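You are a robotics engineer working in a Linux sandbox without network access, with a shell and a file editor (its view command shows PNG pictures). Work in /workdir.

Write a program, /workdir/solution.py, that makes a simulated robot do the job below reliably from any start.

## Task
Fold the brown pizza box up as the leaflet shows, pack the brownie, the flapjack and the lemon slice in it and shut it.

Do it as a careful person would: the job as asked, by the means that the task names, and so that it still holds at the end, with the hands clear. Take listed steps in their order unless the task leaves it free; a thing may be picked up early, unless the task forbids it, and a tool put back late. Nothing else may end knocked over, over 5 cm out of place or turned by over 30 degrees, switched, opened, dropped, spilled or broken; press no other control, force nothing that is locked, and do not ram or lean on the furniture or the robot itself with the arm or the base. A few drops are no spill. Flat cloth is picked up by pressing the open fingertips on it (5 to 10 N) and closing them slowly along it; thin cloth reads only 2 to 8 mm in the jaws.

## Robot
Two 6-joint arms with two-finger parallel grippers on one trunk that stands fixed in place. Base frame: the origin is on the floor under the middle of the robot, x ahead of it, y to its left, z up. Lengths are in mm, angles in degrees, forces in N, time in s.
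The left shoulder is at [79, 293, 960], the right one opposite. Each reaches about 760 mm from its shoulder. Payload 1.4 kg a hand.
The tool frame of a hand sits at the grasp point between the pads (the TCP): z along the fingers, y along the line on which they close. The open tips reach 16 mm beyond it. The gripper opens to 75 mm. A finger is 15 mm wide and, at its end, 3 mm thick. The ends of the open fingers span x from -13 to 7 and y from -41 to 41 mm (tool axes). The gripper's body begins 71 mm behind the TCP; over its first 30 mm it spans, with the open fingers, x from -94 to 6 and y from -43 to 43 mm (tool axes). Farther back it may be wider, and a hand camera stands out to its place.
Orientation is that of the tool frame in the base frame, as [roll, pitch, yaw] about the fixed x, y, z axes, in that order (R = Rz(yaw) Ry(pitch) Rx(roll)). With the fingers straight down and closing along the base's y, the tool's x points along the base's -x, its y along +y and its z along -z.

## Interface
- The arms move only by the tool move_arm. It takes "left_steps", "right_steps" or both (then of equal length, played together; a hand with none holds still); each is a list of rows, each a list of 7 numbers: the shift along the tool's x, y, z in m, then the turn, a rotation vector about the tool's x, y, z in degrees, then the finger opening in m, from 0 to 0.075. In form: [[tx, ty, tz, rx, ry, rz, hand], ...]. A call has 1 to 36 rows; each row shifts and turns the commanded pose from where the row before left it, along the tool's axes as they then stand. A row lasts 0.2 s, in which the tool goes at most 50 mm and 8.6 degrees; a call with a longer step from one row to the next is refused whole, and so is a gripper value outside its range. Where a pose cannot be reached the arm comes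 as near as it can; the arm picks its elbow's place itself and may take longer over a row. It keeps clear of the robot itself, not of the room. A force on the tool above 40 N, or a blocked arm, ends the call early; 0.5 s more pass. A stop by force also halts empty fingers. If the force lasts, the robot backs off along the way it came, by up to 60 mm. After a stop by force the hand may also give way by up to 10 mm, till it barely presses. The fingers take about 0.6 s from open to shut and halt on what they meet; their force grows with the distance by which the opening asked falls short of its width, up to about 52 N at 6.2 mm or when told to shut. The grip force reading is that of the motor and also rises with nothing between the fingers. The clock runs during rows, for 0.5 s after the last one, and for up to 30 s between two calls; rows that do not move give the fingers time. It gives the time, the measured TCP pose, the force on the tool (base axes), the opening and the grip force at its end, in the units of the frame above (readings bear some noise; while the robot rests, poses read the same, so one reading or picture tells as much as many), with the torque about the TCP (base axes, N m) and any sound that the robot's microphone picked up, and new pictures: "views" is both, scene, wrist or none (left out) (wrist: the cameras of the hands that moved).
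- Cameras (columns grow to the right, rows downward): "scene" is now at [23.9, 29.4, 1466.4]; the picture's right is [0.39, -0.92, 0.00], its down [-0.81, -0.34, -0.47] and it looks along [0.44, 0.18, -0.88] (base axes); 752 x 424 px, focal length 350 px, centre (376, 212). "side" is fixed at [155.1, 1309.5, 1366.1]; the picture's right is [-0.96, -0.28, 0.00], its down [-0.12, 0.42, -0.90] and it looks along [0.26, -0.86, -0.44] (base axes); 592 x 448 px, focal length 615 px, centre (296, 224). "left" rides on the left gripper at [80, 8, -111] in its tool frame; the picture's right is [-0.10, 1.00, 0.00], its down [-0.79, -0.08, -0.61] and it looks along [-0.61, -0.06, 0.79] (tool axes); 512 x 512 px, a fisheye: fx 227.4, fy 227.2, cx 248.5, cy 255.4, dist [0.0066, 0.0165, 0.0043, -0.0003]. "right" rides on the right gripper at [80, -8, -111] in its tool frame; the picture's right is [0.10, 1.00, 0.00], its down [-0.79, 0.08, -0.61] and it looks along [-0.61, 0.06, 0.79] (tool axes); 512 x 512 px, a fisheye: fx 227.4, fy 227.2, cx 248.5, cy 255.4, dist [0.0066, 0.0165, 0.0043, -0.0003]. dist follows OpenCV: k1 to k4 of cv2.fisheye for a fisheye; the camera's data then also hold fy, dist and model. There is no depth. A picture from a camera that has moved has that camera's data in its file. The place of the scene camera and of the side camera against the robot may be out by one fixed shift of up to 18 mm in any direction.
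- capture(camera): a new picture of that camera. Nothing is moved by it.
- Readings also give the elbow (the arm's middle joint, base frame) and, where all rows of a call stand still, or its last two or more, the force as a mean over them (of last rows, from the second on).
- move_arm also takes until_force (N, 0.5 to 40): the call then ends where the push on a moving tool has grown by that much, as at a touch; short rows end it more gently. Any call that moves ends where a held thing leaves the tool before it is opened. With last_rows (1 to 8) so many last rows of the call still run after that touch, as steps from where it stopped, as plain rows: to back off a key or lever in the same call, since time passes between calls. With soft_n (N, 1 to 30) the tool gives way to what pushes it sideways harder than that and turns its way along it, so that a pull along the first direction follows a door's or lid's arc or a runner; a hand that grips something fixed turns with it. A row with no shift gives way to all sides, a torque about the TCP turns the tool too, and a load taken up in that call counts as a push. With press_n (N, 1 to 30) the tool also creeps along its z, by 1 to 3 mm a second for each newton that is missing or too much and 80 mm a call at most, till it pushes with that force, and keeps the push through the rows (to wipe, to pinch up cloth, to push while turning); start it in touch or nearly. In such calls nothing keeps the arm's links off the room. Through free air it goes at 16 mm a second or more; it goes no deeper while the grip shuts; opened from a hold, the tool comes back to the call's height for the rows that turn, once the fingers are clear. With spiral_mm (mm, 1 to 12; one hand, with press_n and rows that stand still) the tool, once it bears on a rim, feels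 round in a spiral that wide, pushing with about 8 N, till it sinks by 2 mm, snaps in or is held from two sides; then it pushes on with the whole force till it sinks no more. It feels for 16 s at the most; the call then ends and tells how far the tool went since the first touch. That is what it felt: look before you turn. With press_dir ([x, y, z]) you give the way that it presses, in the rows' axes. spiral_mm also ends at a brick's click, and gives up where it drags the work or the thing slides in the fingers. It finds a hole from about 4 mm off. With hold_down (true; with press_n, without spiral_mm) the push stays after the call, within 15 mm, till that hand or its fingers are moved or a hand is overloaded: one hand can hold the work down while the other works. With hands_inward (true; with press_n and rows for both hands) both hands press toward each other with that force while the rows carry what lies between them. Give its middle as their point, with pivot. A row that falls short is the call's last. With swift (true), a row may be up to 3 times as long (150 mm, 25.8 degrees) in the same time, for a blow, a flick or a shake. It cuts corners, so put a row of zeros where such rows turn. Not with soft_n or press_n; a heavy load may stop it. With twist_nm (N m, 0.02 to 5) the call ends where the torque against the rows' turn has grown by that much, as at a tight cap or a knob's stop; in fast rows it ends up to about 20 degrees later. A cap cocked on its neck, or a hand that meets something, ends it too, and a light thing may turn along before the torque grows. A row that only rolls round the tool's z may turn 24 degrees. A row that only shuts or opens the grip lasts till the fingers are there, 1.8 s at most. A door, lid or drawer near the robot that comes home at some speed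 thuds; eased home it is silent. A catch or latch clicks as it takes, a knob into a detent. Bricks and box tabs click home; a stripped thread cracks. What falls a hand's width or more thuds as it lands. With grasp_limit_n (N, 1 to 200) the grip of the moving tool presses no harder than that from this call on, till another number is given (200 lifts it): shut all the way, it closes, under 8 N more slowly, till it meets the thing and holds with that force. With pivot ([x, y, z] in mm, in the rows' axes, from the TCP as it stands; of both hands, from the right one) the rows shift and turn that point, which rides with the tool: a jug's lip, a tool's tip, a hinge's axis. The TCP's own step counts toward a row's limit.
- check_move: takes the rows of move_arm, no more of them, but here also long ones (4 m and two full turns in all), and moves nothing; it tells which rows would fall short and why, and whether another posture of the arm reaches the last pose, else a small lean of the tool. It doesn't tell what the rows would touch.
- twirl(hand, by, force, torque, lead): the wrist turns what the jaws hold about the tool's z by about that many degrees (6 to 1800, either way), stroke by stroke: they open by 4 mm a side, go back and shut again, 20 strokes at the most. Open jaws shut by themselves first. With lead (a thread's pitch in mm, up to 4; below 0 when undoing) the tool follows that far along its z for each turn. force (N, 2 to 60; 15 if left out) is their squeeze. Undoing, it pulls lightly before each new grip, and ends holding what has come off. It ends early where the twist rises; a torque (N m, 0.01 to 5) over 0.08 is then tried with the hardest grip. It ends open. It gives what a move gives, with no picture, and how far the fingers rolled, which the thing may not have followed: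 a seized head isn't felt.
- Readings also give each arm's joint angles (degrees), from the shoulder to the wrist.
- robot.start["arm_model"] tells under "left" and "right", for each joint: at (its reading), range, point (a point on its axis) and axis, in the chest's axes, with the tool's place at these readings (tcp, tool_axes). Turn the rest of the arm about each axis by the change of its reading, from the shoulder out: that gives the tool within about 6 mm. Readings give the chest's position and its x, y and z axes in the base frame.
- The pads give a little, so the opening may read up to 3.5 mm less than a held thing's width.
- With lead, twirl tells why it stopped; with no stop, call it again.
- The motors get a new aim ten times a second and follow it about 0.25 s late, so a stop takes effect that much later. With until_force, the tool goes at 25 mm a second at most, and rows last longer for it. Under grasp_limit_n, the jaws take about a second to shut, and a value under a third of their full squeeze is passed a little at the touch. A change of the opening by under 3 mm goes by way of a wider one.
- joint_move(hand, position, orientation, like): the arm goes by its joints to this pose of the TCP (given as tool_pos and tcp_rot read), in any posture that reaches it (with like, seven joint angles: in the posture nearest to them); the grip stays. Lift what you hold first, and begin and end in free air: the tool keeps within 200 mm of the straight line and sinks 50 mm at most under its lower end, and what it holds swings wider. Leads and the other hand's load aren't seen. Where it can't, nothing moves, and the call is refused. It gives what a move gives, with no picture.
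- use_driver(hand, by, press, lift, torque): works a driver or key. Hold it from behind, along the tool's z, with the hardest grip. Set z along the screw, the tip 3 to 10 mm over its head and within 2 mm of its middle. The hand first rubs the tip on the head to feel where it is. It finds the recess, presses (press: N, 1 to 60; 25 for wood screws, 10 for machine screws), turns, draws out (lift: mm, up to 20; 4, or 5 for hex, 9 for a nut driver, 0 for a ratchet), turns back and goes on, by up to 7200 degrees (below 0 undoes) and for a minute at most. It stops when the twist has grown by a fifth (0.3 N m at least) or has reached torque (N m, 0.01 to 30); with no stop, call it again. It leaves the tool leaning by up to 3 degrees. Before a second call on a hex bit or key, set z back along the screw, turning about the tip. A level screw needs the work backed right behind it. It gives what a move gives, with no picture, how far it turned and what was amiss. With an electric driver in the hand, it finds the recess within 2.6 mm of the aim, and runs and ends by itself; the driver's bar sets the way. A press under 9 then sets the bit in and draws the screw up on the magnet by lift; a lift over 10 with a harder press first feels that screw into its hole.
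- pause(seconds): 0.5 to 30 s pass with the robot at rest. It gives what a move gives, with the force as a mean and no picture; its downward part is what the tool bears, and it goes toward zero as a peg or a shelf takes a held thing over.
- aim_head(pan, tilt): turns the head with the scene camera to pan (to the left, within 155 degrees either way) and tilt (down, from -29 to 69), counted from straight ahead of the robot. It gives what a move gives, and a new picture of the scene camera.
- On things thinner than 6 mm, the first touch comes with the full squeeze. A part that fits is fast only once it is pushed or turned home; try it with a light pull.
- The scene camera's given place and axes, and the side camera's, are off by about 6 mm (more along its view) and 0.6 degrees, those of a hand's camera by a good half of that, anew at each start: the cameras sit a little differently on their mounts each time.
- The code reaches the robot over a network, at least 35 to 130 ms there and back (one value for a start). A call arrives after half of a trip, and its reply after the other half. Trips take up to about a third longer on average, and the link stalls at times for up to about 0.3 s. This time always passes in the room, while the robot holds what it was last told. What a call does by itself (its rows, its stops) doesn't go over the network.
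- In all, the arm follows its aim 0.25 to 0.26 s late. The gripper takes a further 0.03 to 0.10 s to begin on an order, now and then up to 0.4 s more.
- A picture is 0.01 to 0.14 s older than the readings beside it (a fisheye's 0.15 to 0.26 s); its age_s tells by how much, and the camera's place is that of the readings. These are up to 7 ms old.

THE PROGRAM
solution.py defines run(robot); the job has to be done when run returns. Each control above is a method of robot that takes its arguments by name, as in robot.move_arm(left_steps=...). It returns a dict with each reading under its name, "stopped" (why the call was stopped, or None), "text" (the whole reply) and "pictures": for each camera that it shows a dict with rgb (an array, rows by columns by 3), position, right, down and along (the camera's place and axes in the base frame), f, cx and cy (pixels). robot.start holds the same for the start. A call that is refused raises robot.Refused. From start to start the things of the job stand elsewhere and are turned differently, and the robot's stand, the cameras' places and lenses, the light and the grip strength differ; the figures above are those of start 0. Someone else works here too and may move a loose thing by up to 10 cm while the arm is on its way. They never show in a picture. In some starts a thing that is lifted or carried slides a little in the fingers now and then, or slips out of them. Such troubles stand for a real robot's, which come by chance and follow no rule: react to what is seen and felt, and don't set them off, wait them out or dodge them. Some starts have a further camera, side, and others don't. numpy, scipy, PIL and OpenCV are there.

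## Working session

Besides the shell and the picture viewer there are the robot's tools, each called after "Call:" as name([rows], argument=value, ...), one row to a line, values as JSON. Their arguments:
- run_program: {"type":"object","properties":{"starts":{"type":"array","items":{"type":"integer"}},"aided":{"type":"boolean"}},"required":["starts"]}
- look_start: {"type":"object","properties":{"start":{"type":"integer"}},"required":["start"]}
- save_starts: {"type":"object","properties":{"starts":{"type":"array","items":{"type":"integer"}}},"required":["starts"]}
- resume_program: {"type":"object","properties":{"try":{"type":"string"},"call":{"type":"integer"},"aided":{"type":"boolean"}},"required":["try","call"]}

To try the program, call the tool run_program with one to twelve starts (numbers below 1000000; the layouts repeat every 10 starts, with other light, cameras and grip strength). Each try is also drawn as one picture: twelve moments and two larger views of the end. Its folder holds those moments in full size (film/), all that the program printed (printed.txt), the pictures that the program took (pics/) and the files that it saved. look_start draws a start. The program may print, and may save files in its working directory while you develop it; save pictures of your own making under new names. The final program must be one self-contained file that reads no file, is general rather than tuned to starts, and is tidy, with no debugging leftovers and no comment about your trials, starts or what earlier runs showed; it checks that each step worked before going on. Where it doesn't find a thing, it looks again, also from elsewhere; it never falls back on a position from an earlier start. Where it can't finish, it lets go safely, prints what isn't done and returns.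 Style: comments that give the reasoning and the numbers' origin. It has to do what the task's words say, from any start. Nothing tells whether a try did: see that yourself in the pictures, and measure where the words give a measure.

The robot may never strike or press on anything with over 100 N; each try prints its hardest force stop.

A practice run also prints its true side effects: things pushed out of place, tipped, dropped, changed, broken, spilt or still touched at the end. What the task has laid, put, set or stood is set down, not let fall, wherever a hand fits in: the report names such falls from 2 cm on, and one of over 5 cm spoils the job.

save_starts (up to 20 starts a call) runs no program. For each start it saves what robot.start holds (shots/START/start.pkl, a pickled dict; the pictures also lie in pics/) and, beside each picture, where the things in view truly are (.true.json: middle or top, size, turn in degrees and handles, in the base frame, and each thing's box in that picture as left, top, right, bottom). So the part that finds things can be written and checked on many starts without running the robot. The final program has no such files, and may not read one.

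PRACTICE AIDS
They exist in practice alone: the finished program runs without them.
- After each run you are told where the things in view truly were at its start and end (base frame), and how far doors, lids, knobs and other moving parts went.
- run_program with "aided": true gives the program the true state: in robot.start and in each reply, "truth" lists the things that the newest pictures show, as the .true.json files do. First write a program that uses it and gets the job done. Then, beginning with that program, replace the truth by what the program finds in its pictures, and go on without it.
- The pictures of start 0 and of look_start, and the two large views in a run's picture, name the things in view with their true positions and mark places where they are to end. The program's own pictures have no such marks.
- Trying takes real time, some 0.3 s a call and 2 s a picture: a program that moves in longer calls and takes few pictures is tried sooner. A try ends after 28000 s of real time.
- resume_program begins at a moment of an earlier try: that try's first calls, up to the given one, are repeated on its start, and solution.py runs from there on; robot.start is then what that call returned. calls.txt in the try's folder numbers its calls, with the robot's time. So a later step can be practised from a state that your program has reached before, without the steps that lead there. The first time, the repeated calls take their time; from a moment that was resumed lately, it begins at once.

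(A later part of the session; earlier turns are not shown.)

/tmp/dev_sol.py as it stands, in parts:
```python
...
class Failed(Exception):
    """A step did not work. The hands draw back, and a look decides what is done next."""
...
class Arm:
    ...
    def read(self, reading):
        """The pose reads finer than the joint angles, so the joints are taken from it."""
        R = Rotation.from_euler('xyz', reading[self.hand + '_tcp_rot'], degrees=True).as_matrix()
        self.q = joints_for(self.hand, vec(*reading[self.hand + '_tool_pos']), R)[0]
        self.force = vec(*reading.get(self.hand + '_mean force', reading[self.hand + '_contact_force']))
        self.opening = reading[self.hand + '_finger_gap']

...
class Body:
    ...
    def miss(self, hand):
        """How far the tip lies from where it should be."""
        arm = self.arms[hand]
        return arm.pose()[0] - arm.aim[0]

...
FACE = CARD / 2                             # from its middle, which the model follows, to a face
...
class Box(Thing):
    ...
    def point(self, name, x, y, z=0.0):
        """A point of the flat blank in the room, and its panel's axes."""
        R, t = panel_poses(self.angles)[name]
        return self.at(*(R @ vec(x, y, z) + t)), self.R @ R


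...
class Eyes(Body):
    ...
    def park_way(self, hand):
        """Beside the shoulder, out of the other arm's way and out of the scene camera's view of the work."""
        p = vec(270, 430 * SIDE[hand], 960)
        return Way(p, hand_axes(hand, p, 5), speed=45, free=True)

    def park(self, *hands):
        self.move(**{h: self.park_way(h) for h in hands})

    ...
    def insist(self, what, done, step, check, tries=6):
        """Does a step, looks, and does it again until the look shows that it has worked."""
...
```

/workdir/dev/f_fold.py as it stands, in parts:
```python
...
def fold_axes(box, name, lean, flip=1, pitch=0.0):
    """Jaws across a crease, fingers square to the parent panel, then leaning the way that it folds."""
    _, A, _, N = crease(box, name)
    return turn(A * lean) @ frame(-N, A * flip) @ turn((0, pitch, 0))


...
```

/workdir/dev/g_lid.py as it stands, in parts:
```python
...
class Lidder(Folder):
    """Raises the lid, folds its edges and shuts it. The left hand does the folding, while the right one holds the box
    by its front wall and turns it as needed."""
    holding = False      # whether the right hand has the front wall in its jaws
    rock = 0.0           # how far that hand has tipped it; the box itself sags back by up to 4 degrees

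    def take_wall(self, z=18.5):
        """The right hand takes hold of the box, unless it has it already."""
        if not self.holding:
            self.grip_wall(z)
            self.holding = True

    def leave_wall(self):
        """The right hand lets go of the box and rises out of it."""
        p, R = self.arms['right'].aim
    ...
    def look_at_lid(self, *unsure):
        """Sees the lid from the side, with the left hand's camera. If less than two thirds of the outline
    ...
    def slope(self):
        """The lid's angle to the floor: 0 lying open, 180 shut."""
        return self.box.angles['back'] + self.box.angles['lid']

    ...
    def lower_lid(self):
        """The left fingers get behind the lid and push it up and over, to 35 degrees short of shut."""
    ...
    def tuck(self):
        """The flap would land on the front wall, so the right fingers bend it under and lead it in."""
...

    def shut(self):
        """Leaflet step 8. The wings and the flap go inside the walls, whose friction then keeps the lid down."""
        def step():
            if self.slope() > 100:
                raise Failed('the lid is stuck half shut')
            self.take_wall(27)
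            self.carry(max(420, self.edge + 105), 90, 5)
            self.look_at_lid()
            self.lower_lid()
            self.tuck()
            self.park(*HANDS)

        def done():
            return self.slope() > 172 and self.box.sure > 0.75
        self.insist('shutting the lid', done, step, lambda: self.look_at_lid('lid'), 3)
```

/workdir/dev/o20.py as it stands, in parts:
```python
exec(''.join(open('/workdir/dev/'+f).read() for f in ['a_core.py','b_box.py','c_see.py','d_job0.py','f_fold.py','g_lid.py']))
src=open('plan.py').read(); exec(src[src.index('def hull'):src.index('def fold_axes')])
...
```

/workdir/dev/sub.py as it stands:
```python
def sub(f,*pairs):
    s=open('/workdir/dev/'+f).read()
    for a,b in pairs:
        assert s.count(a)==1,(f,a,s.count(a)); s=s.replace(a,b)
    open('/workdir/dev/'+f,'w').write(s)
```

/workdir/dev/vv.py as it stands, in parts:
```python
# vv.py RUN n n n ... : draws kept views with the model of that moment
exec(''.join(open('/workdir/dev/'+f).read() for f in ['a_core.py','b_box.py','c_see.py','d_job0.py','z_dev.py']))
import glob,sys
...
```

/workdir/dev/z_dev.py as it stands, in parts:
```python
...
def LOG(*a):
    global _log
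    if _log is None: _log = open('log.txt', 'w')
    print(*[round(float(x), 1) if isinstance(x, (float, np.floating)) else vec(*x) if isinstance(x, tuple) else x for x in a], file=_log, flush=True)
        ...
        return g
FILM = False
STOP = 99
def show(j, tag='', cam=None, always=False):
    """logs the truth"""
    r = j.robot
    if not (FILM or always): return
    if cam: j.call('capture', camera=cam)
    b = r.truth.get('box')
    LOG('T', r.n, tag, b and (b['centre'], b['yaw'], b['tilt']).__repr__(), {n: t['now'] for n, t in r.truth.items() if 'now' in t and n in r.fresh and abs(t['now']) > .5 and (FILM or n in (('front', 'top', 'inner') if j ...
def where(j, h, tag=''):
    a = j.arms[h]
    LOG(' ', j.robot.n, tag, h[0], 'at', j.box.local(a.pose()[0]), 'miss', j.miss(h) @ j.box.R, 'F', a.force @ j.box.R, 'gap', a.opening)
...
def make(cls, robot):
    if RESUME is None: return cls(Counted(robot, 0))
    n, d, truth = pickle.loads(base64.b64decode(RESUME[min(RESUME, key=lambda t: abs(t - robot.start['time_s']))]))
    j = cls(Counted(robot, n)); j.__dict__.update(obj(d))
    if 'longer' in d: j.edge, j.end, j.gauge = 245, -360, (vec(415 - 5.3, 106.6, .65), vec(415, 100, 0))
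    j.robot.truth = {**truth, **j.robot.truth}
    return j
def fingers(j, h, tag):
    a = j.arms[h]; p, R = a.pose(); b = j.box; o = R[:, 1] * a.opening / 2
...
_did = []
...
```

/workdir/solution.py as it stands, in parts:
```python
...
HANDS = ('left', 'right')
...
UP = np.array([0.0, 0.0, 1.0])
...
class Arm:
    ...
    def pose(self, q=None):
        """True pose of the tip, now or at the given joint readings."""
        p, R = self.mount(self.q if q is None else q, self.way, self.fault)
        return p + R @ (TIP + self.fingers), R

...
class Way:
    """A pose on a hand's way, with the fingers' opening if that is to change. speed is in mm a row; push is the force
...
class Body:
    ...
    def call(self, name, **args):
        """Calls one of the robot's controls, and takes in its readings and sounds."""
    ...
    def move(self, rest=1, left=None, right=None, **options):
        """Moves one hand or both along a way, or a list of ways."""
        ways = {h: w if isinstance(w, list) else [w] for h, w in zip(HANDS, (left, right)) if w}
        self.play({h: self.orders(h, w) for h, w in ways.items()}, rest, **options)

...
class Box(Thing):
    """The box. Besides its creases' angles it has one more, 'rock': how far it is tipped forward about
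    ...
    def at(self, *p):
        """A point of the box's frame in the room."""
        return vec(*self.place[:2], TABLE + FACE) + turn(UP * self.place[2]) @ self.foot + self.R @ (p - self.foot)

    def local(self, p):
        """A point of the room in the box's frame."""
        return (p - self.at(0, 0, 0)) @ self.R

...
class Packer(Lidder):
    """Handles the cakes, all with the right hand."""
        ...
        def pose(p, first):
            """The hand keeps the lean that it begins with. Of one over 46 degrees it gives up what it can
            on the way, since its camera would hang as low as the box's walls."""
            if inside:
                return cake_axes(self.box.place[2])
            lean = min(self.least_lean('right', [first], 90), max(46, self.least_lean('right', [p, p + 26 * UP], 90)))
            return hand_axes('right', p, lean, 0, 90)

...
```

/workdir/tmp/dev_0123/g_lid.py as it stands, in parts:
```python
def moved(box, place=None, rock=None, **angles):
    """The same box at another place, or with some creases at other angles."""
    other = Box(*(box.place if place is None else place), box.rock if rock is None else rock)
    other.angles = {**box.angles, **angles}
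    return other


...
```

```bash
cd /workdir; cat > /tmp/probe_tail.py <<'E'

def run(robot):
    np.set_printoptions(precision=1, suppress=True)
    j = Packer(robot)
    T = {}
    def tell(tag, cams=('scene', 'right')):
        for c in cams:
            for t in robot.capture(camera=c).get('truth') or ():
                T[t['name'].replace('brown pizza box', '').strip() or 'box'] = t
        a = j.arms['right']; p, R = a.pose(); o = R[:, 1] * a.opening / 2
        b = T['box']; B = Box(*b['centre'][:2], b['yaw'])
        print(tag, {n: T[n].get('now') for n in ('back wall', 'lid', 'lid flap', 'wall top', 'inner wall', 'front wall') if n in T},
              'lid z', T['lid']['centre'][2], 'box', b['centre'], b['yaw'], b['tilt'], 'tips', B.local(p - o), B.local(p + o), 'F', a.force)
        return B
    tell('home')
    j.call('pause', seconds=10)
    B = tell('paused')
    Y = B.R[:, 1]
    p, R = j.arms['left'].pose()
    j.move(left=[Way(p + 20 * Y, R), Way(p + 30 * Y + 100 * UP, R)])
    tell('left off')
    p, R = j.arms['right'].pose()
    j.move(right=[Way(p + 110 * UP, R, speed=10)], rest=3)
    B = tell('lifted')
    j.call('pause', seconds=5)
    B = tell('later')
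    for h in HANDS: j.arms[h].told = j.arms[h].q.copy(); j.arms[h].aim = j.arms[h].pose(); j.arms[h].aim_q = j.arms[h].q.copy()
    for hold in (2, 15):
        R = fold_axes(B, 'back', 15, -1, -20)
        j.move(right=[Way(B.at(0, -55, 110), R, 0), Way(B.at(0, -55, 85), R)])
        j.move(right=[Way(B.at(0, -55, 54), R, speed=5, push=-4 * UP), Way(B.at(0, -55, 54), R, push=-8 * UP)])
        tell('pressed')
        j.call('pause', seconds=hold)
        j.move(right=[Way(B.at(0, -55, 54), R), Way(B.at(0, -55, 150), R, speed=10)])
        tell('lifted')
        j.call('pause', seconds=20)
        B = tell('later')
E
cat solution_090.py /tmp/probe_tail.py > solution.py; python3 -m py_compile solution.py; grep -n "def fold_axes" -A10 dev/f_fold.py; sed -n '/def lock/,/def fold_front/p' dev/f_fold.py | head -100
```

```text
10:def fold_axes(box, name, lean, flip=1, pitch=0.0):
11-    """Jaws across a crease, fingers square to the parent panel, then leaning the way that it folds."""
12-    _, A, _, N = crease(box, name)
13-    return turn(A * lean) @ frame(-N, A * flip) @ turn((0, pitch, 0))
14-
15-
16-def lowest(R, gap=0.0):
17-    """How far the lowest corner of the fingers' ends lies below their middle."""
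18-    return max(-(R @ vec(x, y, 0))[2] for x in (-6, 7) for y in (-gap / 2 - 3, gap / 2 + 3))
19-
20-
    def lock_roll(self):
        """Begins with the roll in the jaws. The tabs lie over their slots only while it is squeezed, so the
        fingers slide down it with a light grip, and their friction draws the inner wall down."""
        arm = self.arms['right']
        (p, R), self.astride = arm.pose(), True
        high, low = vec(*p[:2], TABLE + 24), vec(*p[:2], TABLE + 4)
        self.hold('left', (0, 62), 10, -18, press=10, loose=False)      # or the light box would rise with the fingers
        for _ in range(2):
            if arm.pose()[0][2] < TABLE + 15:
                self.release('right', Way(arm.pose()[0], R, 26), grasp_limit_n=200)
                self.move(right=Way(high, R, speed=8, push=UP))
                self.move(right=Way(high, R, 0), rest=4)
            fingers(self, 'right', 'high'); show(self, '', 'right', True); induce(self, 'high')   #D
            # The grip is eased in two steps, so that the hand does not drop.
            for goal, grip in ((high, 200), (high, 20), (low, 16)):
                if goal is high or self.clicks() < 2:
                    self.move(right=Way(goal, R, push=-18 * UP, speed=4), rest=5, grasp_limit_n=grip)
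                    fingers(self, 'right', 'slid'); show(self, '', 'right', True)   #D
            self.move(right=Way(arm.pose()[0], R), rest=2)
            if self.clicks() > 1:
                break
        self.unpin()
        self.leave_roll()
        show(self, 'open', 'right', True)   #D
        return vec(*p[:2], TABLE + 58)

    def leave_roll(self):
        """The outer finger stays near the wall and the inner one swings wide. Between narrower jaws, an inner
        wall that springs up again would wedge, and the hand would take the box along."""
        arm, self.astride = self.arms['right'], False
        (p, R), gap = arm.pose(), max(arm.opening, 22)
        self.release('right', Way(p, R, gap), grasp_limit_n=200)
        p = p + (75 - gap) / 2 * self.box.R[:, 1] + 4 * UP
        self.release('right', Way(p, R, 75, speed=6))
        self.move(right=Way(vec(*p[:2], TABLE + 115) - 35 * self.box.R[:, 0], R, speed=20))

    def put_down(self):
        """Fingers that are astride the unlocked roll have to leave it in their own way."""
        if self.astride:
            self.leave_roll()

    def press_roll(self, top):
        """Sets the shut fingers across the roll's top and bears down, for tabs that have caught but not clicked."""
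        arm, Y = self.arms['right'], self.box.R[:, 1]
        top, across = top + Y, frame(-UP, -Y) @ turn((12, 0, 0))
        self.move(right=[Way(top + 65 * UP, across, 0), Way(top + 8 * UP, across, speed=20)])
        self.settle('right', within=1)
        self.move(right=[Way(top, across, speed=3), Way(top, across, push=-4 * UP)])
        fingers(self, 'right', 'on top')   #D
        top = arm.pose()[0]
        for force in (12, 19):
            self.move(right=Way(top, across, push=-force * UP), rest=6)
            fingers(self, 'right', force)   #D
            if self.clicks() > 1:
                break
        self.move(right=[Way(top, across), Way(top + 45 * UP, across)])

    def wall_way(self, z, **more):
        """The right hand's pose over the rolled wall."""
        return Way(self.box.at(-10, -93.2, z), self.box.R @ frame(-UP, (-1, 0, 0)) @ turn((0, -18, 0)), **more)

    def grip_wall(self, z):
        """Takes the rolled front wall in the right jaws, their ends z mm above the floor."""
        self.move(right=self.wall_way(110, gap=45, free=True), rest=2)
        self.box = self.confirm('right')
        self.move(right=self.wall_way(66))
        self.settle('right', within=2)
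        self.move(right=self.wall_way(z, speed=15))
        self.settle('right', within=1.5)
        self.move(right=self.wall_way(z, gap=0), rest=4)
        fingers(self, 'right', 'wall')   #D
        if not 5 < self.arms['right'].opening < 12:
            raise Failed('the fingers did not get the front wall')

    def look_at_front(self):
        """From any one place the inner wall may be seen edge-on, so a loose one is looked at from two."""
        if self.clicks() > 1:
            return self.look()
        self.move(right=self.look_way('right', self.box.at(0, -190, 180)), rest=2)
        self.look('front', hand='right', also=[self.hand_view('right')])
        if self.rolled():
            self.box.angles.update(ROLLED)

    def fold_front(self):
```

Call:
resume_program(try="090_start408", call=495, aided=true)

```text
start 408: the program ran to its end; ended at 1198 s after 36 calls; force stops 0; side effects: none; picture: runs/091_start408/film.png
truly, at the start (base frame, mm): brown pizza box middle [457.0, 251.0, 741.0], turned -16.0 degrees; brownie middle [398.0, -256.0, 750.0], turned -160.0 degrees; brown pizza box inside top [458.0, 253.0, 743.0], turned -16.0 degrees; flapjack middle [479.0, -40.0, 750.0], turned 124.0 degrees; lemon slice middle [634.0, -75.0, 750.0], turned -105.0 degrees; brown pizza box left front ear middle [309.0, 167.0, 741.0], turned to -0.0 degrees (shut 90.0, open 0.0); brown pizza box left side middle [344.0, 285.0, 741.0], turned to 0.0 degrees (shut 90.0, open 0.0); brown pizza box front wall middle [422.0, 133.0, 741.0], turned to -0.0 degrees (shut 90.0, open 0.0); brown pizza box wall top middle [414.0, 104.0, 741.0], turned to -0.0 degrees (shut 90.0, open 0.0); brown pizza box inner wall middle [405.0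, 76.0, 741.0], turned to -0.0 degrees (shut 90.0, open 0.0); brown pizza box left back ear middle [379.0, 402.0, 741.0], turned to 0.0 degrees (shut 90.0, open 0.0); brown pizza box back wall middle [492.0, 369.0, 741.0], turned to -0.0 degrees (shut 90.0, open 0.0); brown pizza box right front ear middle [535.0, 100.0, 741.0], turned to -0.0 degrees (shut 90.0, open 0.0); brown pizza box right side middle [570.0, 218.0, 741.0], turned to 0.0 degrees (shut 90.0, open 0.0); brown pizza box right back ear middle [605.0, 335.0, 741.0], turned to 0.0 degrees (shut 90.0, open 0.0); brown pizza box left lid wing middle [423.0, 517.0, 741.0], turned to 0.0 degrees (shut 90.0, open 0.0)
truly, at the end (base frame, mm): brown pizza box middle [394.0, 47.0, 741.0], turned 5.0 degrees; brownie middle [381.0, 107.0, 753.0], turned -179.0 degrees; brown pizza box inside top [394.0, 48.0, 743.0], turned 5.0 degrees; flapjack middle [386.0, 67.0, 753.0], turned -178.0 degrees; lemon slice middle [384.0, 10.0, 753.0], turned -175.0 degrees; brown pizza box back wall middle [387.0, 144.0, 768.0], turned to 87.7 degrees (shut 90.0, open 0.0); brown pizza box wall top middle [402.0, -47.0, 794.0], turned to 90.6 degrees (shut 90.0, open 0.0); brown pizza box right back ear middle [449.0, 145.0, 768.0], turned to 89.5 degrees (shut 90.0, open 0.0); brown pizza box lid middle [394.0, 54.0, 791.0], turned to 94.3 degrees (shut 90.0, open 0.0); brown pizza box left back ear middle [325.0, 135.0, 768.0], turned to 89.5 degrees (shut 90.0, open 0.0); brown pizza box inner wall middle [402.0, -43.0, 768.0], turned to 88.6 degrees (shut 90.0, open 0.0); brown pizza box lid flap middle [401.0, -38.0, 766.0], turned to 85.5 degrees (shut 90.0, open 0.0); brown pizza box front wall middle [402.0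, -50.0, 768.0], turned to 89.5 degrees (shut 90.0, open 0.0); brown pizza box left front ear middle [340.0, -51.0, 768.0], turned to 89.6 degrees (shut 90.0, open 0.0); brown pizza box right front ear middle [464.0, -42.0, 768.0], turned to 89.6 degrees (shut 90.0, open 0.0); brown pizza box left lid wing middle [307.0, 44.0, 770.0], turned to 89.1 degrees (shut 90.0, open 0.0)
truly, parts that move: brown pizza box left front ear turns from 90 (shut) to 0 (open) degrees: -0 at the start, -20.4 to 151.2 on the way, 89.6 at the end; brown pizza box left side turns from 90 (shut) to 0 (open) degrees: 0 at the start, 0 to 143.6 on the way, 89.6 at the end; brown pizza box front wall turns from 90 (shut) to 0 (open) degrees: -0 at the start, -0.1 to 90.7 on the way, 89.5 at the end; brown pizza box wall top turns from 90 (shut) to 0 (open) degrees: -0 at the start, -0.4 to 98.3 on the way, 90.6 at the end; brown pizza box inner wall turns from 90 (shut) to 0 (open) degrees: -0 at the start, -0 to 108.6 on the way, 88.6 at the end; brown pizza box left back ear turns from 90 (shut) to 0 (open) degrees: 0 at the start, -20.4 to 151.9 on the way, 89.5 at the end; brown pizza box back wall turns from 90 (shut) to 0 (open) degrees: -0 at the start, -1.4 to 90.5 on the way, 87.7 at the end; brown pizza box right front ear turns from 90 (shut) to 0 (open) degrees: -0 at the start, -20.9 to 146.3 on the way, 89.6 at the end
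home {'back wall': 87.3, 'lid': 89.3, 'lid flap': 101.3, 'wall top': 90.5, 'inner wall': 89.0, 'front wall': 89.5} lid z 800.0 box [410.0, 73.0, 741.0] 5.0 0 tips [ -4.4 -91.4  43.6] [ -0.6 -37.8  59.3] F [-1.4 -0.1 15.2]
paused {'back wall': 87.4, 'lid': 89.7, 'lid flap': 103.1, 'wall top': 90.5, 'inner wall': 88.7, 'front wall': 89.5} lid z 799.0 box [410.0, 73.0, 741.0] 5.0 0 tips [ -3.7 -89.9  41.7] [ -0.1 -36.6  57.5] F [-1.9 -0.2 16. ]
left off {'back wall': 87.4, 'lid': 90.4, 'lid flap': 106.9, 'wall top': 90.6, 'inner wall': 88.6, 'front wall': 89.5} lid z 798.0 box [410.0, 73.0, 741.0] 5.0 0 tips [ -3.5 -89.2  39.9] [  0.1 -35.9  55.8] F [-1.4  0.  15.4]
lifted {'back wall': 87.2, 'lid': 87.1, 'lid flap': 90.8, 'wall top': 90.6, 'inner wall': 88.6, 'front wall': 89.5} lid z 804.0 box [394.0, 47.0, 741.0] 5.0 0 tips [ -6.6 -91.7  94.1] [  0.1 -17.9 104.6] F [ 0.3 -0.2 -2.8]
later {'back wall': 87.2, 'lid': 87.1, 'lid flap': 90.8, 'wall top': 90.6, 'inner wall': 88.6, 'front wall': 89.5} lid z 804.0 box [394.0, 47.0, 741.0] 5.0 0 tips [ -6.1 -91.1  94.7] [  0.4 -17.3 105.4] F [ 0.6 -0.2 -2.4]
pressed {'back wall': 88.9, 'lid': 93.2, 'lid flap': 86.8, 'wall top': 90.6, 'inner wall': 88.6, 'front wall': 89.5} lid z 791.0 box [394.0, 47.0, 741.0] 5.0 0 tips [-11.5 -63.8  46.9] [-11.5 -63.8  46.9] F [0.8 1.2 5. ]
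lifted {'back wall': 88.2, 'lid': 93.7, 'lid flap': 86.2, 'wall top': 90.6, 'inner wall': 88.6, 'front wall': 89.5} lid z 791.0 box [394.0, 47.0, 741.0] 5.0 0 tips [  3.9 -53.6 165. ] [  3.9 -53.6 165. ] F [-0.2  0.6 -2.1]
later {'back wall': 88.2, 'lid': 93.7, 'lid flap': 86.2, 'wall top': 90.6, 'inner wall': 88.6, 'front wall': 89.5} lid z 791.0 box [394.0, 47.0, 741.0] 5.0 0 tips [  4.4 -52.9 168.1] [  4.4 -52.9 168.1] F [ 0.4  0.4 -2. ]
pressed {'back wall': 88.2, 'lid': 93.9, 'lid flap': 86.0, 'wall top': 90.6, 'inner wall': 88.6, 'front wall': 89.5} lid z 791.0 box [394.0, 47.0, 741.0] 5.0 0 tips [-14.6 -66.1  46.9] [-14.6 -66.1  46.9] F [0.3 0.5 6.6]
lifted {'back wall': 87.7, 'lid': 94.3, 'lid flap': 85.5, 'wall top': 90.6, 'inner wall': 88.6, 'front wall': 89.5} lid z 791.0 box [394.0, 47.0, 741.0] 5.0 0 tips [  4.6 -53.  165.2] [  4.6 -53.  165.2] F [ 0.5  0.6 -2.3]
later {'back wall': 87.7, 'lid': 94.3, 'lid flap': 85.5, 'wall top': 90.6, 'inner wall': 88.6, 'front wall': 89.5} lid z 791.0 box [394.0, 47.0, 741.0] 5.0 0 tips [  5.8 -52.6 168.4] [  5.8 -52.6 168.4] F [ 0.2  0.3 -2.2]
```

```bash
cd /workdir/dev; PYTHONPATH=.:$PYTHONPATH python3 - <<'E'
from sub import sub
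sub('g_lid.py',
("""    rock = 0.0           # how far that hand has tipped it; the box itself sags back by up to 4 degrees
""",
"""    rock = 0.0           # how far that hand has tipped it; the box itself sags back by up to 4 degrees
    home = False         # whether the lid has been felt to be right down
"""),
("""    def shut(self):
        \"\"\"Leaflet step 8. The wings and the flap go inside the walls, whose friction then keeps the lid down.\"\"\"
        def step():
            if self.slope() > 100:
""",
"""    def press_lid(self):
        \"\"\"If the box slides during the tuck, the lower finger lands on the front wall and the lid stays ajar. So the shut
        fingers press it once more, 40 mm behind its edge, and feel it go down to its stop, 2 degrees below level.\"\"\"
        R = fold_axes(self.box, 'back', 15, -1, -20)
        now, down = (box.point('lid', 0, 333 - 40, -FACE)[0] for box in (self.box, self.box.moved(back=90, lid=92)))
        self.move(right=[Way(now + 70 * UP, R, 0, free=True), Way(now + 10 * UP, R, speed=15)])
        self.move(right=[Way(down, R, push=-3 * UP, speed=4), Way(down, R, push=-7 * UP)], rest=10)
        where(self, 'right', 'lid pressed'); show(self, '', 'scene', True)   #D
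        self.home = abs(self.miss('right')[2]) < 7
        self.move(right=[Way(down, R), Way(down + 90 * UP, R, speed=12), self.park_way('right')])
        if not self.home:
            raise Failed('the fingers did not feel the lid at its stop')

    def shut(self):
        \"\"\"Leaflet step 8. The wings and the flap go inside the walls, whose friction then keeps the lid down.\"\"\"
        def step():
            self.home = False
            if self.slope() > 160:      # the flap, 46 mm deep, has reached the wall
                return self.press_lid()
            if self.slope() > 100:
"""),
("""            self.lower_lid()
            self.tuck()
""",
"""            self.lower_lid()
            induce_slide(self)   #D
            self.tuck()
"""),
("""            return self.slope() > 172 and self.box.sure > 0.75
        self.insist('shutting the lid', done, step, lambda: self.look_at_lid('lid'), 3)""",
"""            return self.home and self.slope() > 175 and self.box.sure > 0.75
        self.insist('shutting the lid', done, step, lambda: self.look_at_lid('lid'))"""))
s=open('z_dev.py').read()
s+='''
SLIDE = 19
def induce_slide(j):
    if SLIDE and 'slide' not in _did:
        _did.append('slide'); LOG('!! SLIDE')
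        real = j.tuck
'''
open('z_dev.py','w').write(s)
E
cat dry2; sed -n 1,200p dry2.py 2>/dev/null | cut -c1-200 | head -90; grep -h "MARK [NOP] \|MARK K9\|MARK K10" ../runs/087_start86895/log.txt; awk '/MARK K9/{f=1} f' ../runs/087_start86895/log.txt | cut -c1-200 | grep -v settle | tail -42
```

```text
#!/usr/bin/env python3
# dry [layouts]: runs solution.py against a robot that is always where it was aimed, with perfect eyes
import sys,os,pickle,json,traceback; sys.path.insert(0,'/workdir'); os.chdir('/workdir/tmp')
import solution as S, numpy as np
S.RESUME=None
for n in ('keep','versus','gauge','mark','where','fingers','show','induce','induced'): setattr(S,n,lambda *a,**k:None)
def LOG(*a):
    if a and isinstance(a[0],str) and (a[0].startswith('!!') or 'Error' in a[0] or 'Failed' in a[0]): print(*a)
S.LOG=LOG
S.Counted.truth=property(lambda s:{n:0 for n in S.CAKES},lambda s,v:None)
G=dict(S.__dict__); src=open('/workdir/dev/plan.py').read(); exec(src[src.index('def hull'):src.index('def fold_axes')]+src[src.index('def plate'):src.index('def path_balls')],G)
EDGE=[295,332,295,247,243,292,285,238,285,290]; END=[-360,-365,-464,-465,-360,-262,-415,-320,-350,-368]
def here(): return ' '.join([f'{f.name}:{f.lineno}' for f in traceback.extract_stack() if 'solution' in f.filename and f.name not in('move','orders','step','<dictcomp>','<lambda>','insist')][-2:])
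def fs(): return {f.name for f in traceback.extract_stack()}
low={}; cur={}
def note(k,v,*more):
    if v<low.get(k,(99,))[0]: low[k]=(round(v),'L%d'%cur['L'],*more)
def call(self,name,**a):
    self.robot.n+=1
    for h,arm in self.arms.items():
        arm.q=arm.aim_q+S.PLAY*arm.way; arm.opening=arm.gap
        if arm.gap==0: arm.opening=40 if fs()&{'lift','set_down','bring_over','lay','turn_over'} else 0 if 'press_roll' in fs() else 8 if h=='right' and fs()&{'grip_wall','roll_over','lock_roll','carry'} else 2
    self.heard+=' click' if 'press_roll' in here() else ''
    return {**cur['st'],'stopped':None}
S.Body.call=call
o=S.Arm.order
def order(self,p,R,push):
    r=self.solve(p,R)[1]
    if r<12: note((self.hand,here()),r,p.round(),self.solve(p,R)[0].round())
    out=o(self,p,R,push)
    P,A,tcp,ax=S.links(self.hand,self.aim_q); J=np.c_[np.cross(A,(tcp-P)/1000),A]
    f=np.linalg.norm(np.linalg.solve(J,self.way*S.vec(.5,1.4,1.3,1,.9,.7)*S.STIFF+J@push)[:3])
    if f>PH: note(('phantom',self.hand,here()),-f,p.round(),self.aim_q.round())
    H=G['hull'](self.gap); z=(p+H[:,:3]@R.T)[:,2]-H[:,3]-S.TABLE
    k=np.argmin(np.where(H[:,2]<-40,z,99))
    if z[k]<25: note(('table',self.hand,here()),z[k],H[k],p.round())
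    return out
PH=float(os.environ.get('PH',33))
S.Arm.order=order
op=S.Body.play
def play(self,orders,*a,**k):
    for i in range(0,max(len(o) for o in orders.values()),2):
        B={}
        for h,arm in self.arms.items():
            q,g=orders[h][min(i,len(orders[h])-1)] if h in orders else (arm.told,arm.gap)
            _,_,p,R=S.links(h,q); B[h]=G['balls'](h,p+R@S.TIP,R,g)[0]
        for tag,v,lim in (('apart',G['apart'](B['left'],B['right']),42),('plate',min(G['plate'](b[:27]) for b in B.values()),36)):
            if v<lim: note((tag,here()),v,'row',i)
    return op(self,orders,*a,**k)
S.Body.play=play
E=S.Eyes
class V:
    def coloured(s,n): return None
    def pixels(s,P): return P
S.sample=lambda im,P: 1.*(np.arange(len(P))<29)
E.hand_view=E.scene_view=lambda *a:V()
E.seen_in=lambda s,v:s.box
def survey(self,postures):
    self.park(*S.HANDS); self.box=self.box or S.Box(*cur['T']['brown pizza box']); self.edge,self.end=EDGE[cur['L']],END[cur['L']]
    for hand,s in S.SIDE.items():
        for x,y,z,out,aside,roll in postures: self.move(**{hand:self.look_way(hand,self.box.at(0,0,z)+(x,s*y,0),out,s*aside,s*roll)})
        p,R=self.arms[hand].aim; self.move(**{hand:[S.Way(p+40*S.UP,R),self.park_way(hand)]})
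E.survey=survey
def fit_box(self,views,unsure=(),**k):
    for n in unsure:
        if n=='front': pass
        if 'ear' in n: self.box.angles[n]=88
    self.box.sure=1; return self.box
E.fit_box=fit_box
S.Folder.bears=lambda *a:True
def cake_in(self,view,cake,*a,**k): 
    c=cake.moved(cur['T'][cake.name]); c.underside=cake.name in cur['U']; return c
S.Packer.cake_in=cake_in
for fn in ('draw','lift','let_go','shove','turn_over'):
    def wrap(fn=fn,f=getattr(S.Packer,fn)):
        def g(self,*a,**k):
            if fn=='let_go': p,R=self.arms['right'].aim; cur['T'][cur['held']]=S.vec(p[0]-12*R[0,0],p[1]-12*R[1,0],np.degrees(np.arctan2(R[1,0],R[0,0]))%180); cur['moves']+=' %s>%d,%d'%(cur['held'][0],p[0],p[1])
            r=f(self,*a,**k)
            if fn=='draw': cur['T'][a[0]][:2]=a[1][:2]; cur['moves']+=' %s~%d,%d'%(a[0][0],*a[1][:2])
            if fn=='shove': cur['T'][a[0]][:2]=self.box.at(-8,a[1],0)[:2]
            if fn=='lift': cur['held']=a[0]
            if fn=='turn_over': cur['U']^={a[0]}; cur['moves']+=' TURN'
            return r
        setattr(S.Packer,fn,g)
    wrap()
BOX=[[458,228,-3.8],[496,136,1.7],[497,46,16.7],[457,71,22.4],[388.55,132.87,-11.05],[479,292,21],[492,44,18],[444,280,12],[457,251,-16.4],[522,115,9.3]]
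for L in map(int,sys.argv[1:] or range(10)):
    T={}
    for k in (L,L+10):
        for f in ('scene','right','left'): T.update({t['name']:S.vec(*t['centre'][:2],t['yaw']) for t in json.load(open(f'/workdir/shots/{k}/pics/000_{f}.true.json'))['things'] if t['name'] in S.CAKES})
    T['brown pizza box']=BOX[L]
    S.layout=lambda j: cur['L']; S._did.clear(); S.TURNS.update({1:'flip',5:'flip',3:'flip',7:'flip'})
    if L==1: T['lemon slice']=S.vec(800,-200,18)
    if L==0: T['lemon slice']=S.vec(780,-170,100)
    cur.update(U=set(),L=L,T=T,moves='',st=pickle.load(open(f'/workdir/shots/{L}/start.pkl','rb')))
    class Rb: start=cur['st']; Refused=KeyError
    S.run(Rb()); print(L,cur['moves'],flush=True)
for k,v in low.items(): print(*k,*v)
== MARK K9 call 455 t 1007.2
== MARK N call 472 t 1037.7
== MARK O call 482 t 1050.5
== MARK P call 494 t 1065.3
== MARK K10 call 502 t 1092.2
== MARK K9 call 455 t 1007.2
   confirm [ 0.8 -3.1 -0.1] [ 0.8 -3.1 -0.1] [319, 319, 264]
   463 wall grip 57.7 gap 8.5 tips [ -9.4 -98.   26. ] [ -9.4 -89.5  26. ] F [-5.6 -0.3  1.2]
   fit 504 557
V 466 lid [417.4  90.7   5.8] err [-0.1  1.1  0.5] front 90/90 top 80/83 inner 100/98 back 26/ lid 10/ flap 68/68 side+ 90/89 fe+ 90/90 be+ 90/87 wing+ 89/ side- 90/89 fe- 90/90 be- 90/89 wing- 89/90
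  468 up l at [ -6.1  53.6 164.6] miss [-6.1 -1.8 -6. ] F [0.4 0.9 2.1] gap 0.0
T 469  ([424.0, 88.0, 741.0], 5.0, 0) {'lid': 22.7, 'flap': 68.4}
  471 half l at [ -5.   18.9 108.1] miss [-5.  -1.8 -2.2] F [-0.1  1.4  3.2] gap 0.0
T 472  ([425.0, 87.0, 741.0], 6.0, 0) {'back': 90.5, 'lid': 55.7, 'flap': 69.4}
== MARK N call 472 t 1037.7
   479 astride grip 0.0 gap 55.6 tips [ -6.1 -96.2 110.9] [ -6.2 -41.3 119.5] F [-3.2 -1.2  1.3]
T 480  ([425.0, 87.0, 741.0], 6.0, 0) {'back': 90.5, 'lid': 64.9, 'flap': 69.4}
  481 fence l at [ -3.  102.3  23.9] miss [-3.  -2.7 -1.1] F [-3.5  2.   1.6] gap 0.0
T 482  ([425.0, 87.0, 741.0], 6.0, 0) {'back': 90.5, 'lid': 64.7, 'flap': 69.4}
== MARK O call 482 t 1050.5
    63 76 push [ 0.   0.  -1.2] miss [-4.6 -4.2 -4.9] L [-2.3  1.  -3.1]
    63 85 push [ 0.2  0.3 -0.8] miss [-3.7 -4.1 -3.9] L [-2.2  0.6 -3. ]
    63 93 push [ 0.5  0.6 -0.6] miss [ 0.9 -3.8 -1.5] L [-2.   0.5 -2.9]
    63 101 push [ 0.4  1.1 -0.6] miss [ 0.7 -2.   0.2] L [-1.9  0.2 -2.8]
    63 110 push [ 0.5  1.5 -0.9] miss [ 0.1 -2.5 -1.1] L [-1.8 -0.1 -2.6]
    63 118 push [ 0.6  1.9 -1. ] miss [ 0.2 -2.3  0.2] L [-1.7 -0.3 -2.5]
    63 118 push [ 0.9  2.6 -1.5] miss [-0.1 -1.   1.2] L [-1.4 -0.5 -2.3]
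    67 118 push [ 1.2  3.2 -2. ] miss [-0.2 -0.6 -2.3] L [-1.3 -0.8 -2.1]
    71 116 push [ 1.   2.9 -1.6] miss [-0.1  1.8  0.4] L [-1.3 -1.4 -1.8]
    75 113 push [ 0.8  2.3 -1.2] miss [0.6 1.2 0.5] L [-0.2 -2.2  0.8]
    78 110 push [ 0.5  1.9 -1. ] miss [0.3 1.5 2.5] L [-0.1 -2.1  0.9]
    80 108 push [ 0.6  1.8 -1.3] miss [0.4 0.7 1. ] L [-0.1 -2.1  1. ]
   494 in grip 0.5 gap 41.7 tips [  0.3 -81.1  51.8] [  0.5 -53.4  82.9] F [ 1.3 -0.1  3.6]
== MARK P call 494 t 1065.3
   495 free grip 0.3 gap 56.2 tips [  -4.5 -108.4   59.9] [ -4.7 -54.1  74.3] F [-4.6 -1.9  1.9]
   496 home grip 0.2 gap 56.2 tips [  -8.  -111.3   35.3] [ -8.1 -56.8  49. ] F [ 1.3 -0.6 12.9]
   fit 340 343
V 502 lid [418.1  88.5   5.9] err [-1.5  1.9  0.7] front 90/ top 80/82 inner 100/ back 91/90 lid 88/92 flap 90/88 side+ 90/90 fe+ 90/ be+ 90/90 wing+ 89/89 side- 90/90 fe- 90/90 be- 90/90 wing- 89/90
== MARK K10 call 502 t 1092.2
```

```bash
cd /workdir/dev; PYTHONPATH=.:$PYTHONPATH python3 - <<'E'
from sub import sub
sub('g_lid.py', ("            induce_slide(self)   #D\n", ""))
s=open('z_dev.py').read()
s=s[:s.index('\nSLIDE = 19')]
s+='''
def ajar(j):
    box = j.box; Y = box.R[:, 1]
    p, R = j.arms['right'].aim
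    tip = p + j.arms['right'].gap / 2 * R[:, 1] * np.sign(R[:, 1] @ Y)
    R = fold_axes(box, 'back', 15, -1, -20); off = 28 * R[:, 1] * np.sign(R[:, 1] @ Y)
    j.move(right=Way(tip - off, R, 56, push=-1 * UP, speed=6))
    fence, F = j.arms['left'].aim
    j.move(left=[Way(fence + 15 * Y, F), Way(fence + 25 * Y + 100 * UP, F)])
    j.move(right=[Way(tip - off, R), Way(tip - off + 100 * UP, R, speed=10)])
    box.angles.update(back=90, lid=90, flap=90)
    j.park(*HANDS); j.look_at_lid('lid')
'''
s=s.replace("    j.robot.truth = {**truth, **j.robot.truth}\n","    j.robot.truth = {**truth, **j.robot.truth}\n    if AJAR: ajar(j)\n")
s=s.replace("FILM = False\n","FILM = False\nAJAR = True\n")
open('z_dev.py','w').write(s)
E
cd ..; ./mkall; cd dev; timeout 300 ./dry2 2 2>&1 | grep -v "get_ready\|push_ear" | tail -12 | cut -c1-200; cd ..; ./mkall -r 087_start86895 P
```

```text
The box is folded, packed and shut.
2  f>391,42 b>406,5 l~530,-280 l>419,-26
left bend:1728 pinch:1398 7 L2 [477. 387. 997.] [-27.  37.  55.  81.  48. -27.]
left fold_wing:1752 bend:1736 9 L2 [ 249.   97. 1026.] [47.  1. 89. 79. 90.  2.]
resume 087_start86895 call 494
```

Call:
resume_program(try="087_start86895", call=494, aided=true)

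```text
start 86895: the program ran to its end; ended at 1602 s after 298 calls; force stops 0; side effects: none; picture: runs/092_start86895/film.png
truly, at the start (base frame, mm): brown pizza box middle [479.0, 292.0, 741.0], turned 21.0 degrees; brownie middle [408.0, -150.0, 750.0], turned -4.0 degrees; brown pizza box inside top [479.0, 294.0, 743.0], turned 21.0 degrees; flapjack middle [396.0, -24.0, 750.0], turned -55.0 degrees; lemon slice middle [528.0, -44.0, 750.0], turned 160.0 degrees; brown pizza box left side middle [369.0, 250.0, 741.0], turned to 0.0 degrees (shut 90.0, open 0.0); brown pizza box left back ear middle [325.0, 365.0, 741.0], turned to 0.0 degrees (shut 90.0, open 0.0); brown pizza box left front ear middle [413.0, 136.0, 741.0], turned to -0.0 degrees (shut 90.0, open 0.0); brown pizza box back wall middle [435.0, 407.0, 741.0], turned to -0.0 degrees (shut 90.0, open 0.0); brown pizza box front wall middle [523.0, 177.0, 741.0], turned to -0.0 degrees (shut 90.0, open 0.0); brown pizza box wall top middle [534.0, 149.0, 741.0], turned to -0.0 degrees (shut 90.0, open 0.0); brown pizza box left lid wing middle [291.0, 482.0, 741.0], turned to 0.0 degrees (shut 90.0, open 0.0); brown pizza box inner wall middle [544.0, 122.0, 741.0], turned to -0.0 degrees (shut 90.0, open 0.0); brown pizza box right side middle [590.0, 334.0, 741.0], turned to 0.0 degrees (shut 90.0, open 0.0); brown pizza box lid middle [393.0, 518.0, 741.0], turned to 0.0 degrees (shut 90.0, open 0.0); brown pizza box right back ear middle [546.0, 449.0, 741.0], turned to 0.0 degrees (shut 90.0, open 0.0)
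truly, at the end (base frame, mm): brown pizza box middle [410.0, -22.0, 741.0], turned -14.0 degrees; brownie middle [390.0, -61.0, 753.0], turned -15.0 degrees; brown pizza box inside top [410.0, -21.0, 743.0], turned -14.0 degrees; flapjack middle [414.0, -7.0, 753.0], turned 168.0 degrees; lemon slice middle [425.0, 34.0, 753.0], turned 166.0 degrees; brown pizza box left lid wing middle [350.0, 105.0, 875.0], turned to 85.9 degrees (shut 90.0, open 0.0); brown pizza box lid middle [441.0, 104.0, 872.0], turned to 44.0 degrees (shut 90.0, open 0.0); brown pizza box lid flap middle [435.0, 81.0, 964.0], turned to 86.1 degrees (shut 90.0, open 0.0); brown pizza box wall top middle [388.0, -113.0, 795.0], turned to 82.2 degrees (shut 90.0, open 0.0); brown pizza box front wall middle [387.0, -116.0, 768.0], turned to 89.5 degrees (shut 90.0, open 0.0); brown pizza box left front ear middle [327.0, -98.0, 769.0], turned to 89.6 degrees (shut 90.0, open 0.0); brown pizza box inner wall middle [389.0, -110.0, 769.0], turned to 97.0 degrees (shut 90.0, open 0.0); brown pizza box right front ear middle [449.0, -128.0, 769.0], turned to 89.6 degrees (shut 90.0, open 0.0); brown pizza box left back ear middle [371.0, 83.0, 769.0], turned to 89.3 degrees (shut 90.0, open 0.0); brown pizza box back wall middle [437.0, 89.0, 761.0], turned to 47.3 degrees (shut 90.0, open 0.0)
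truly, parts that move: brown pizza box left side turns from 90 (shut) to 0 (open) degrees: 0 at the start, 0 to 144.5 on the way, 88.8 at the end; brown pizza box left back ear turns from 90 (shut) to 0 (open) degrees: 0 at the start, -22.8 to 150.8 on the way, 89.3 at the end; brown pizza box left front ear turns from 90 (shut) to 0 (open) degrees: -0 at the start, -22.8 to 149.7 on the way, 89.6 at the end; brown pizza box back wall turns from 90 (shut) to 0 (open) degrees: -0 at the start, -0.8 to 90.5 on the way, 47.3 at the end; brown pizza box front wall turns from 90 (shut) to 0 (open) degrees: -0 at the start, -0.2 to 90.6 on the way, 89.5 at the end; brown pizza box wall top turns from 90 (shut) to 0 (open) degrees: -0 at the start, -0.4 to 98.3 on the way, 82.2 at the end; brown pizza box left lid wing turns from 90 (shut) to 0 (open) degrees: 0 at the start, -0.5 to 151.6 on the way, 85.9 at the end; brown pizza box inner wall turns from 90 (shut) to 0 (open) degrees: -0 at the start, -0 to 106.7 on the way, 97 at the end
shut the lid: shutting the lid did not work
Not done: shut the lid
```

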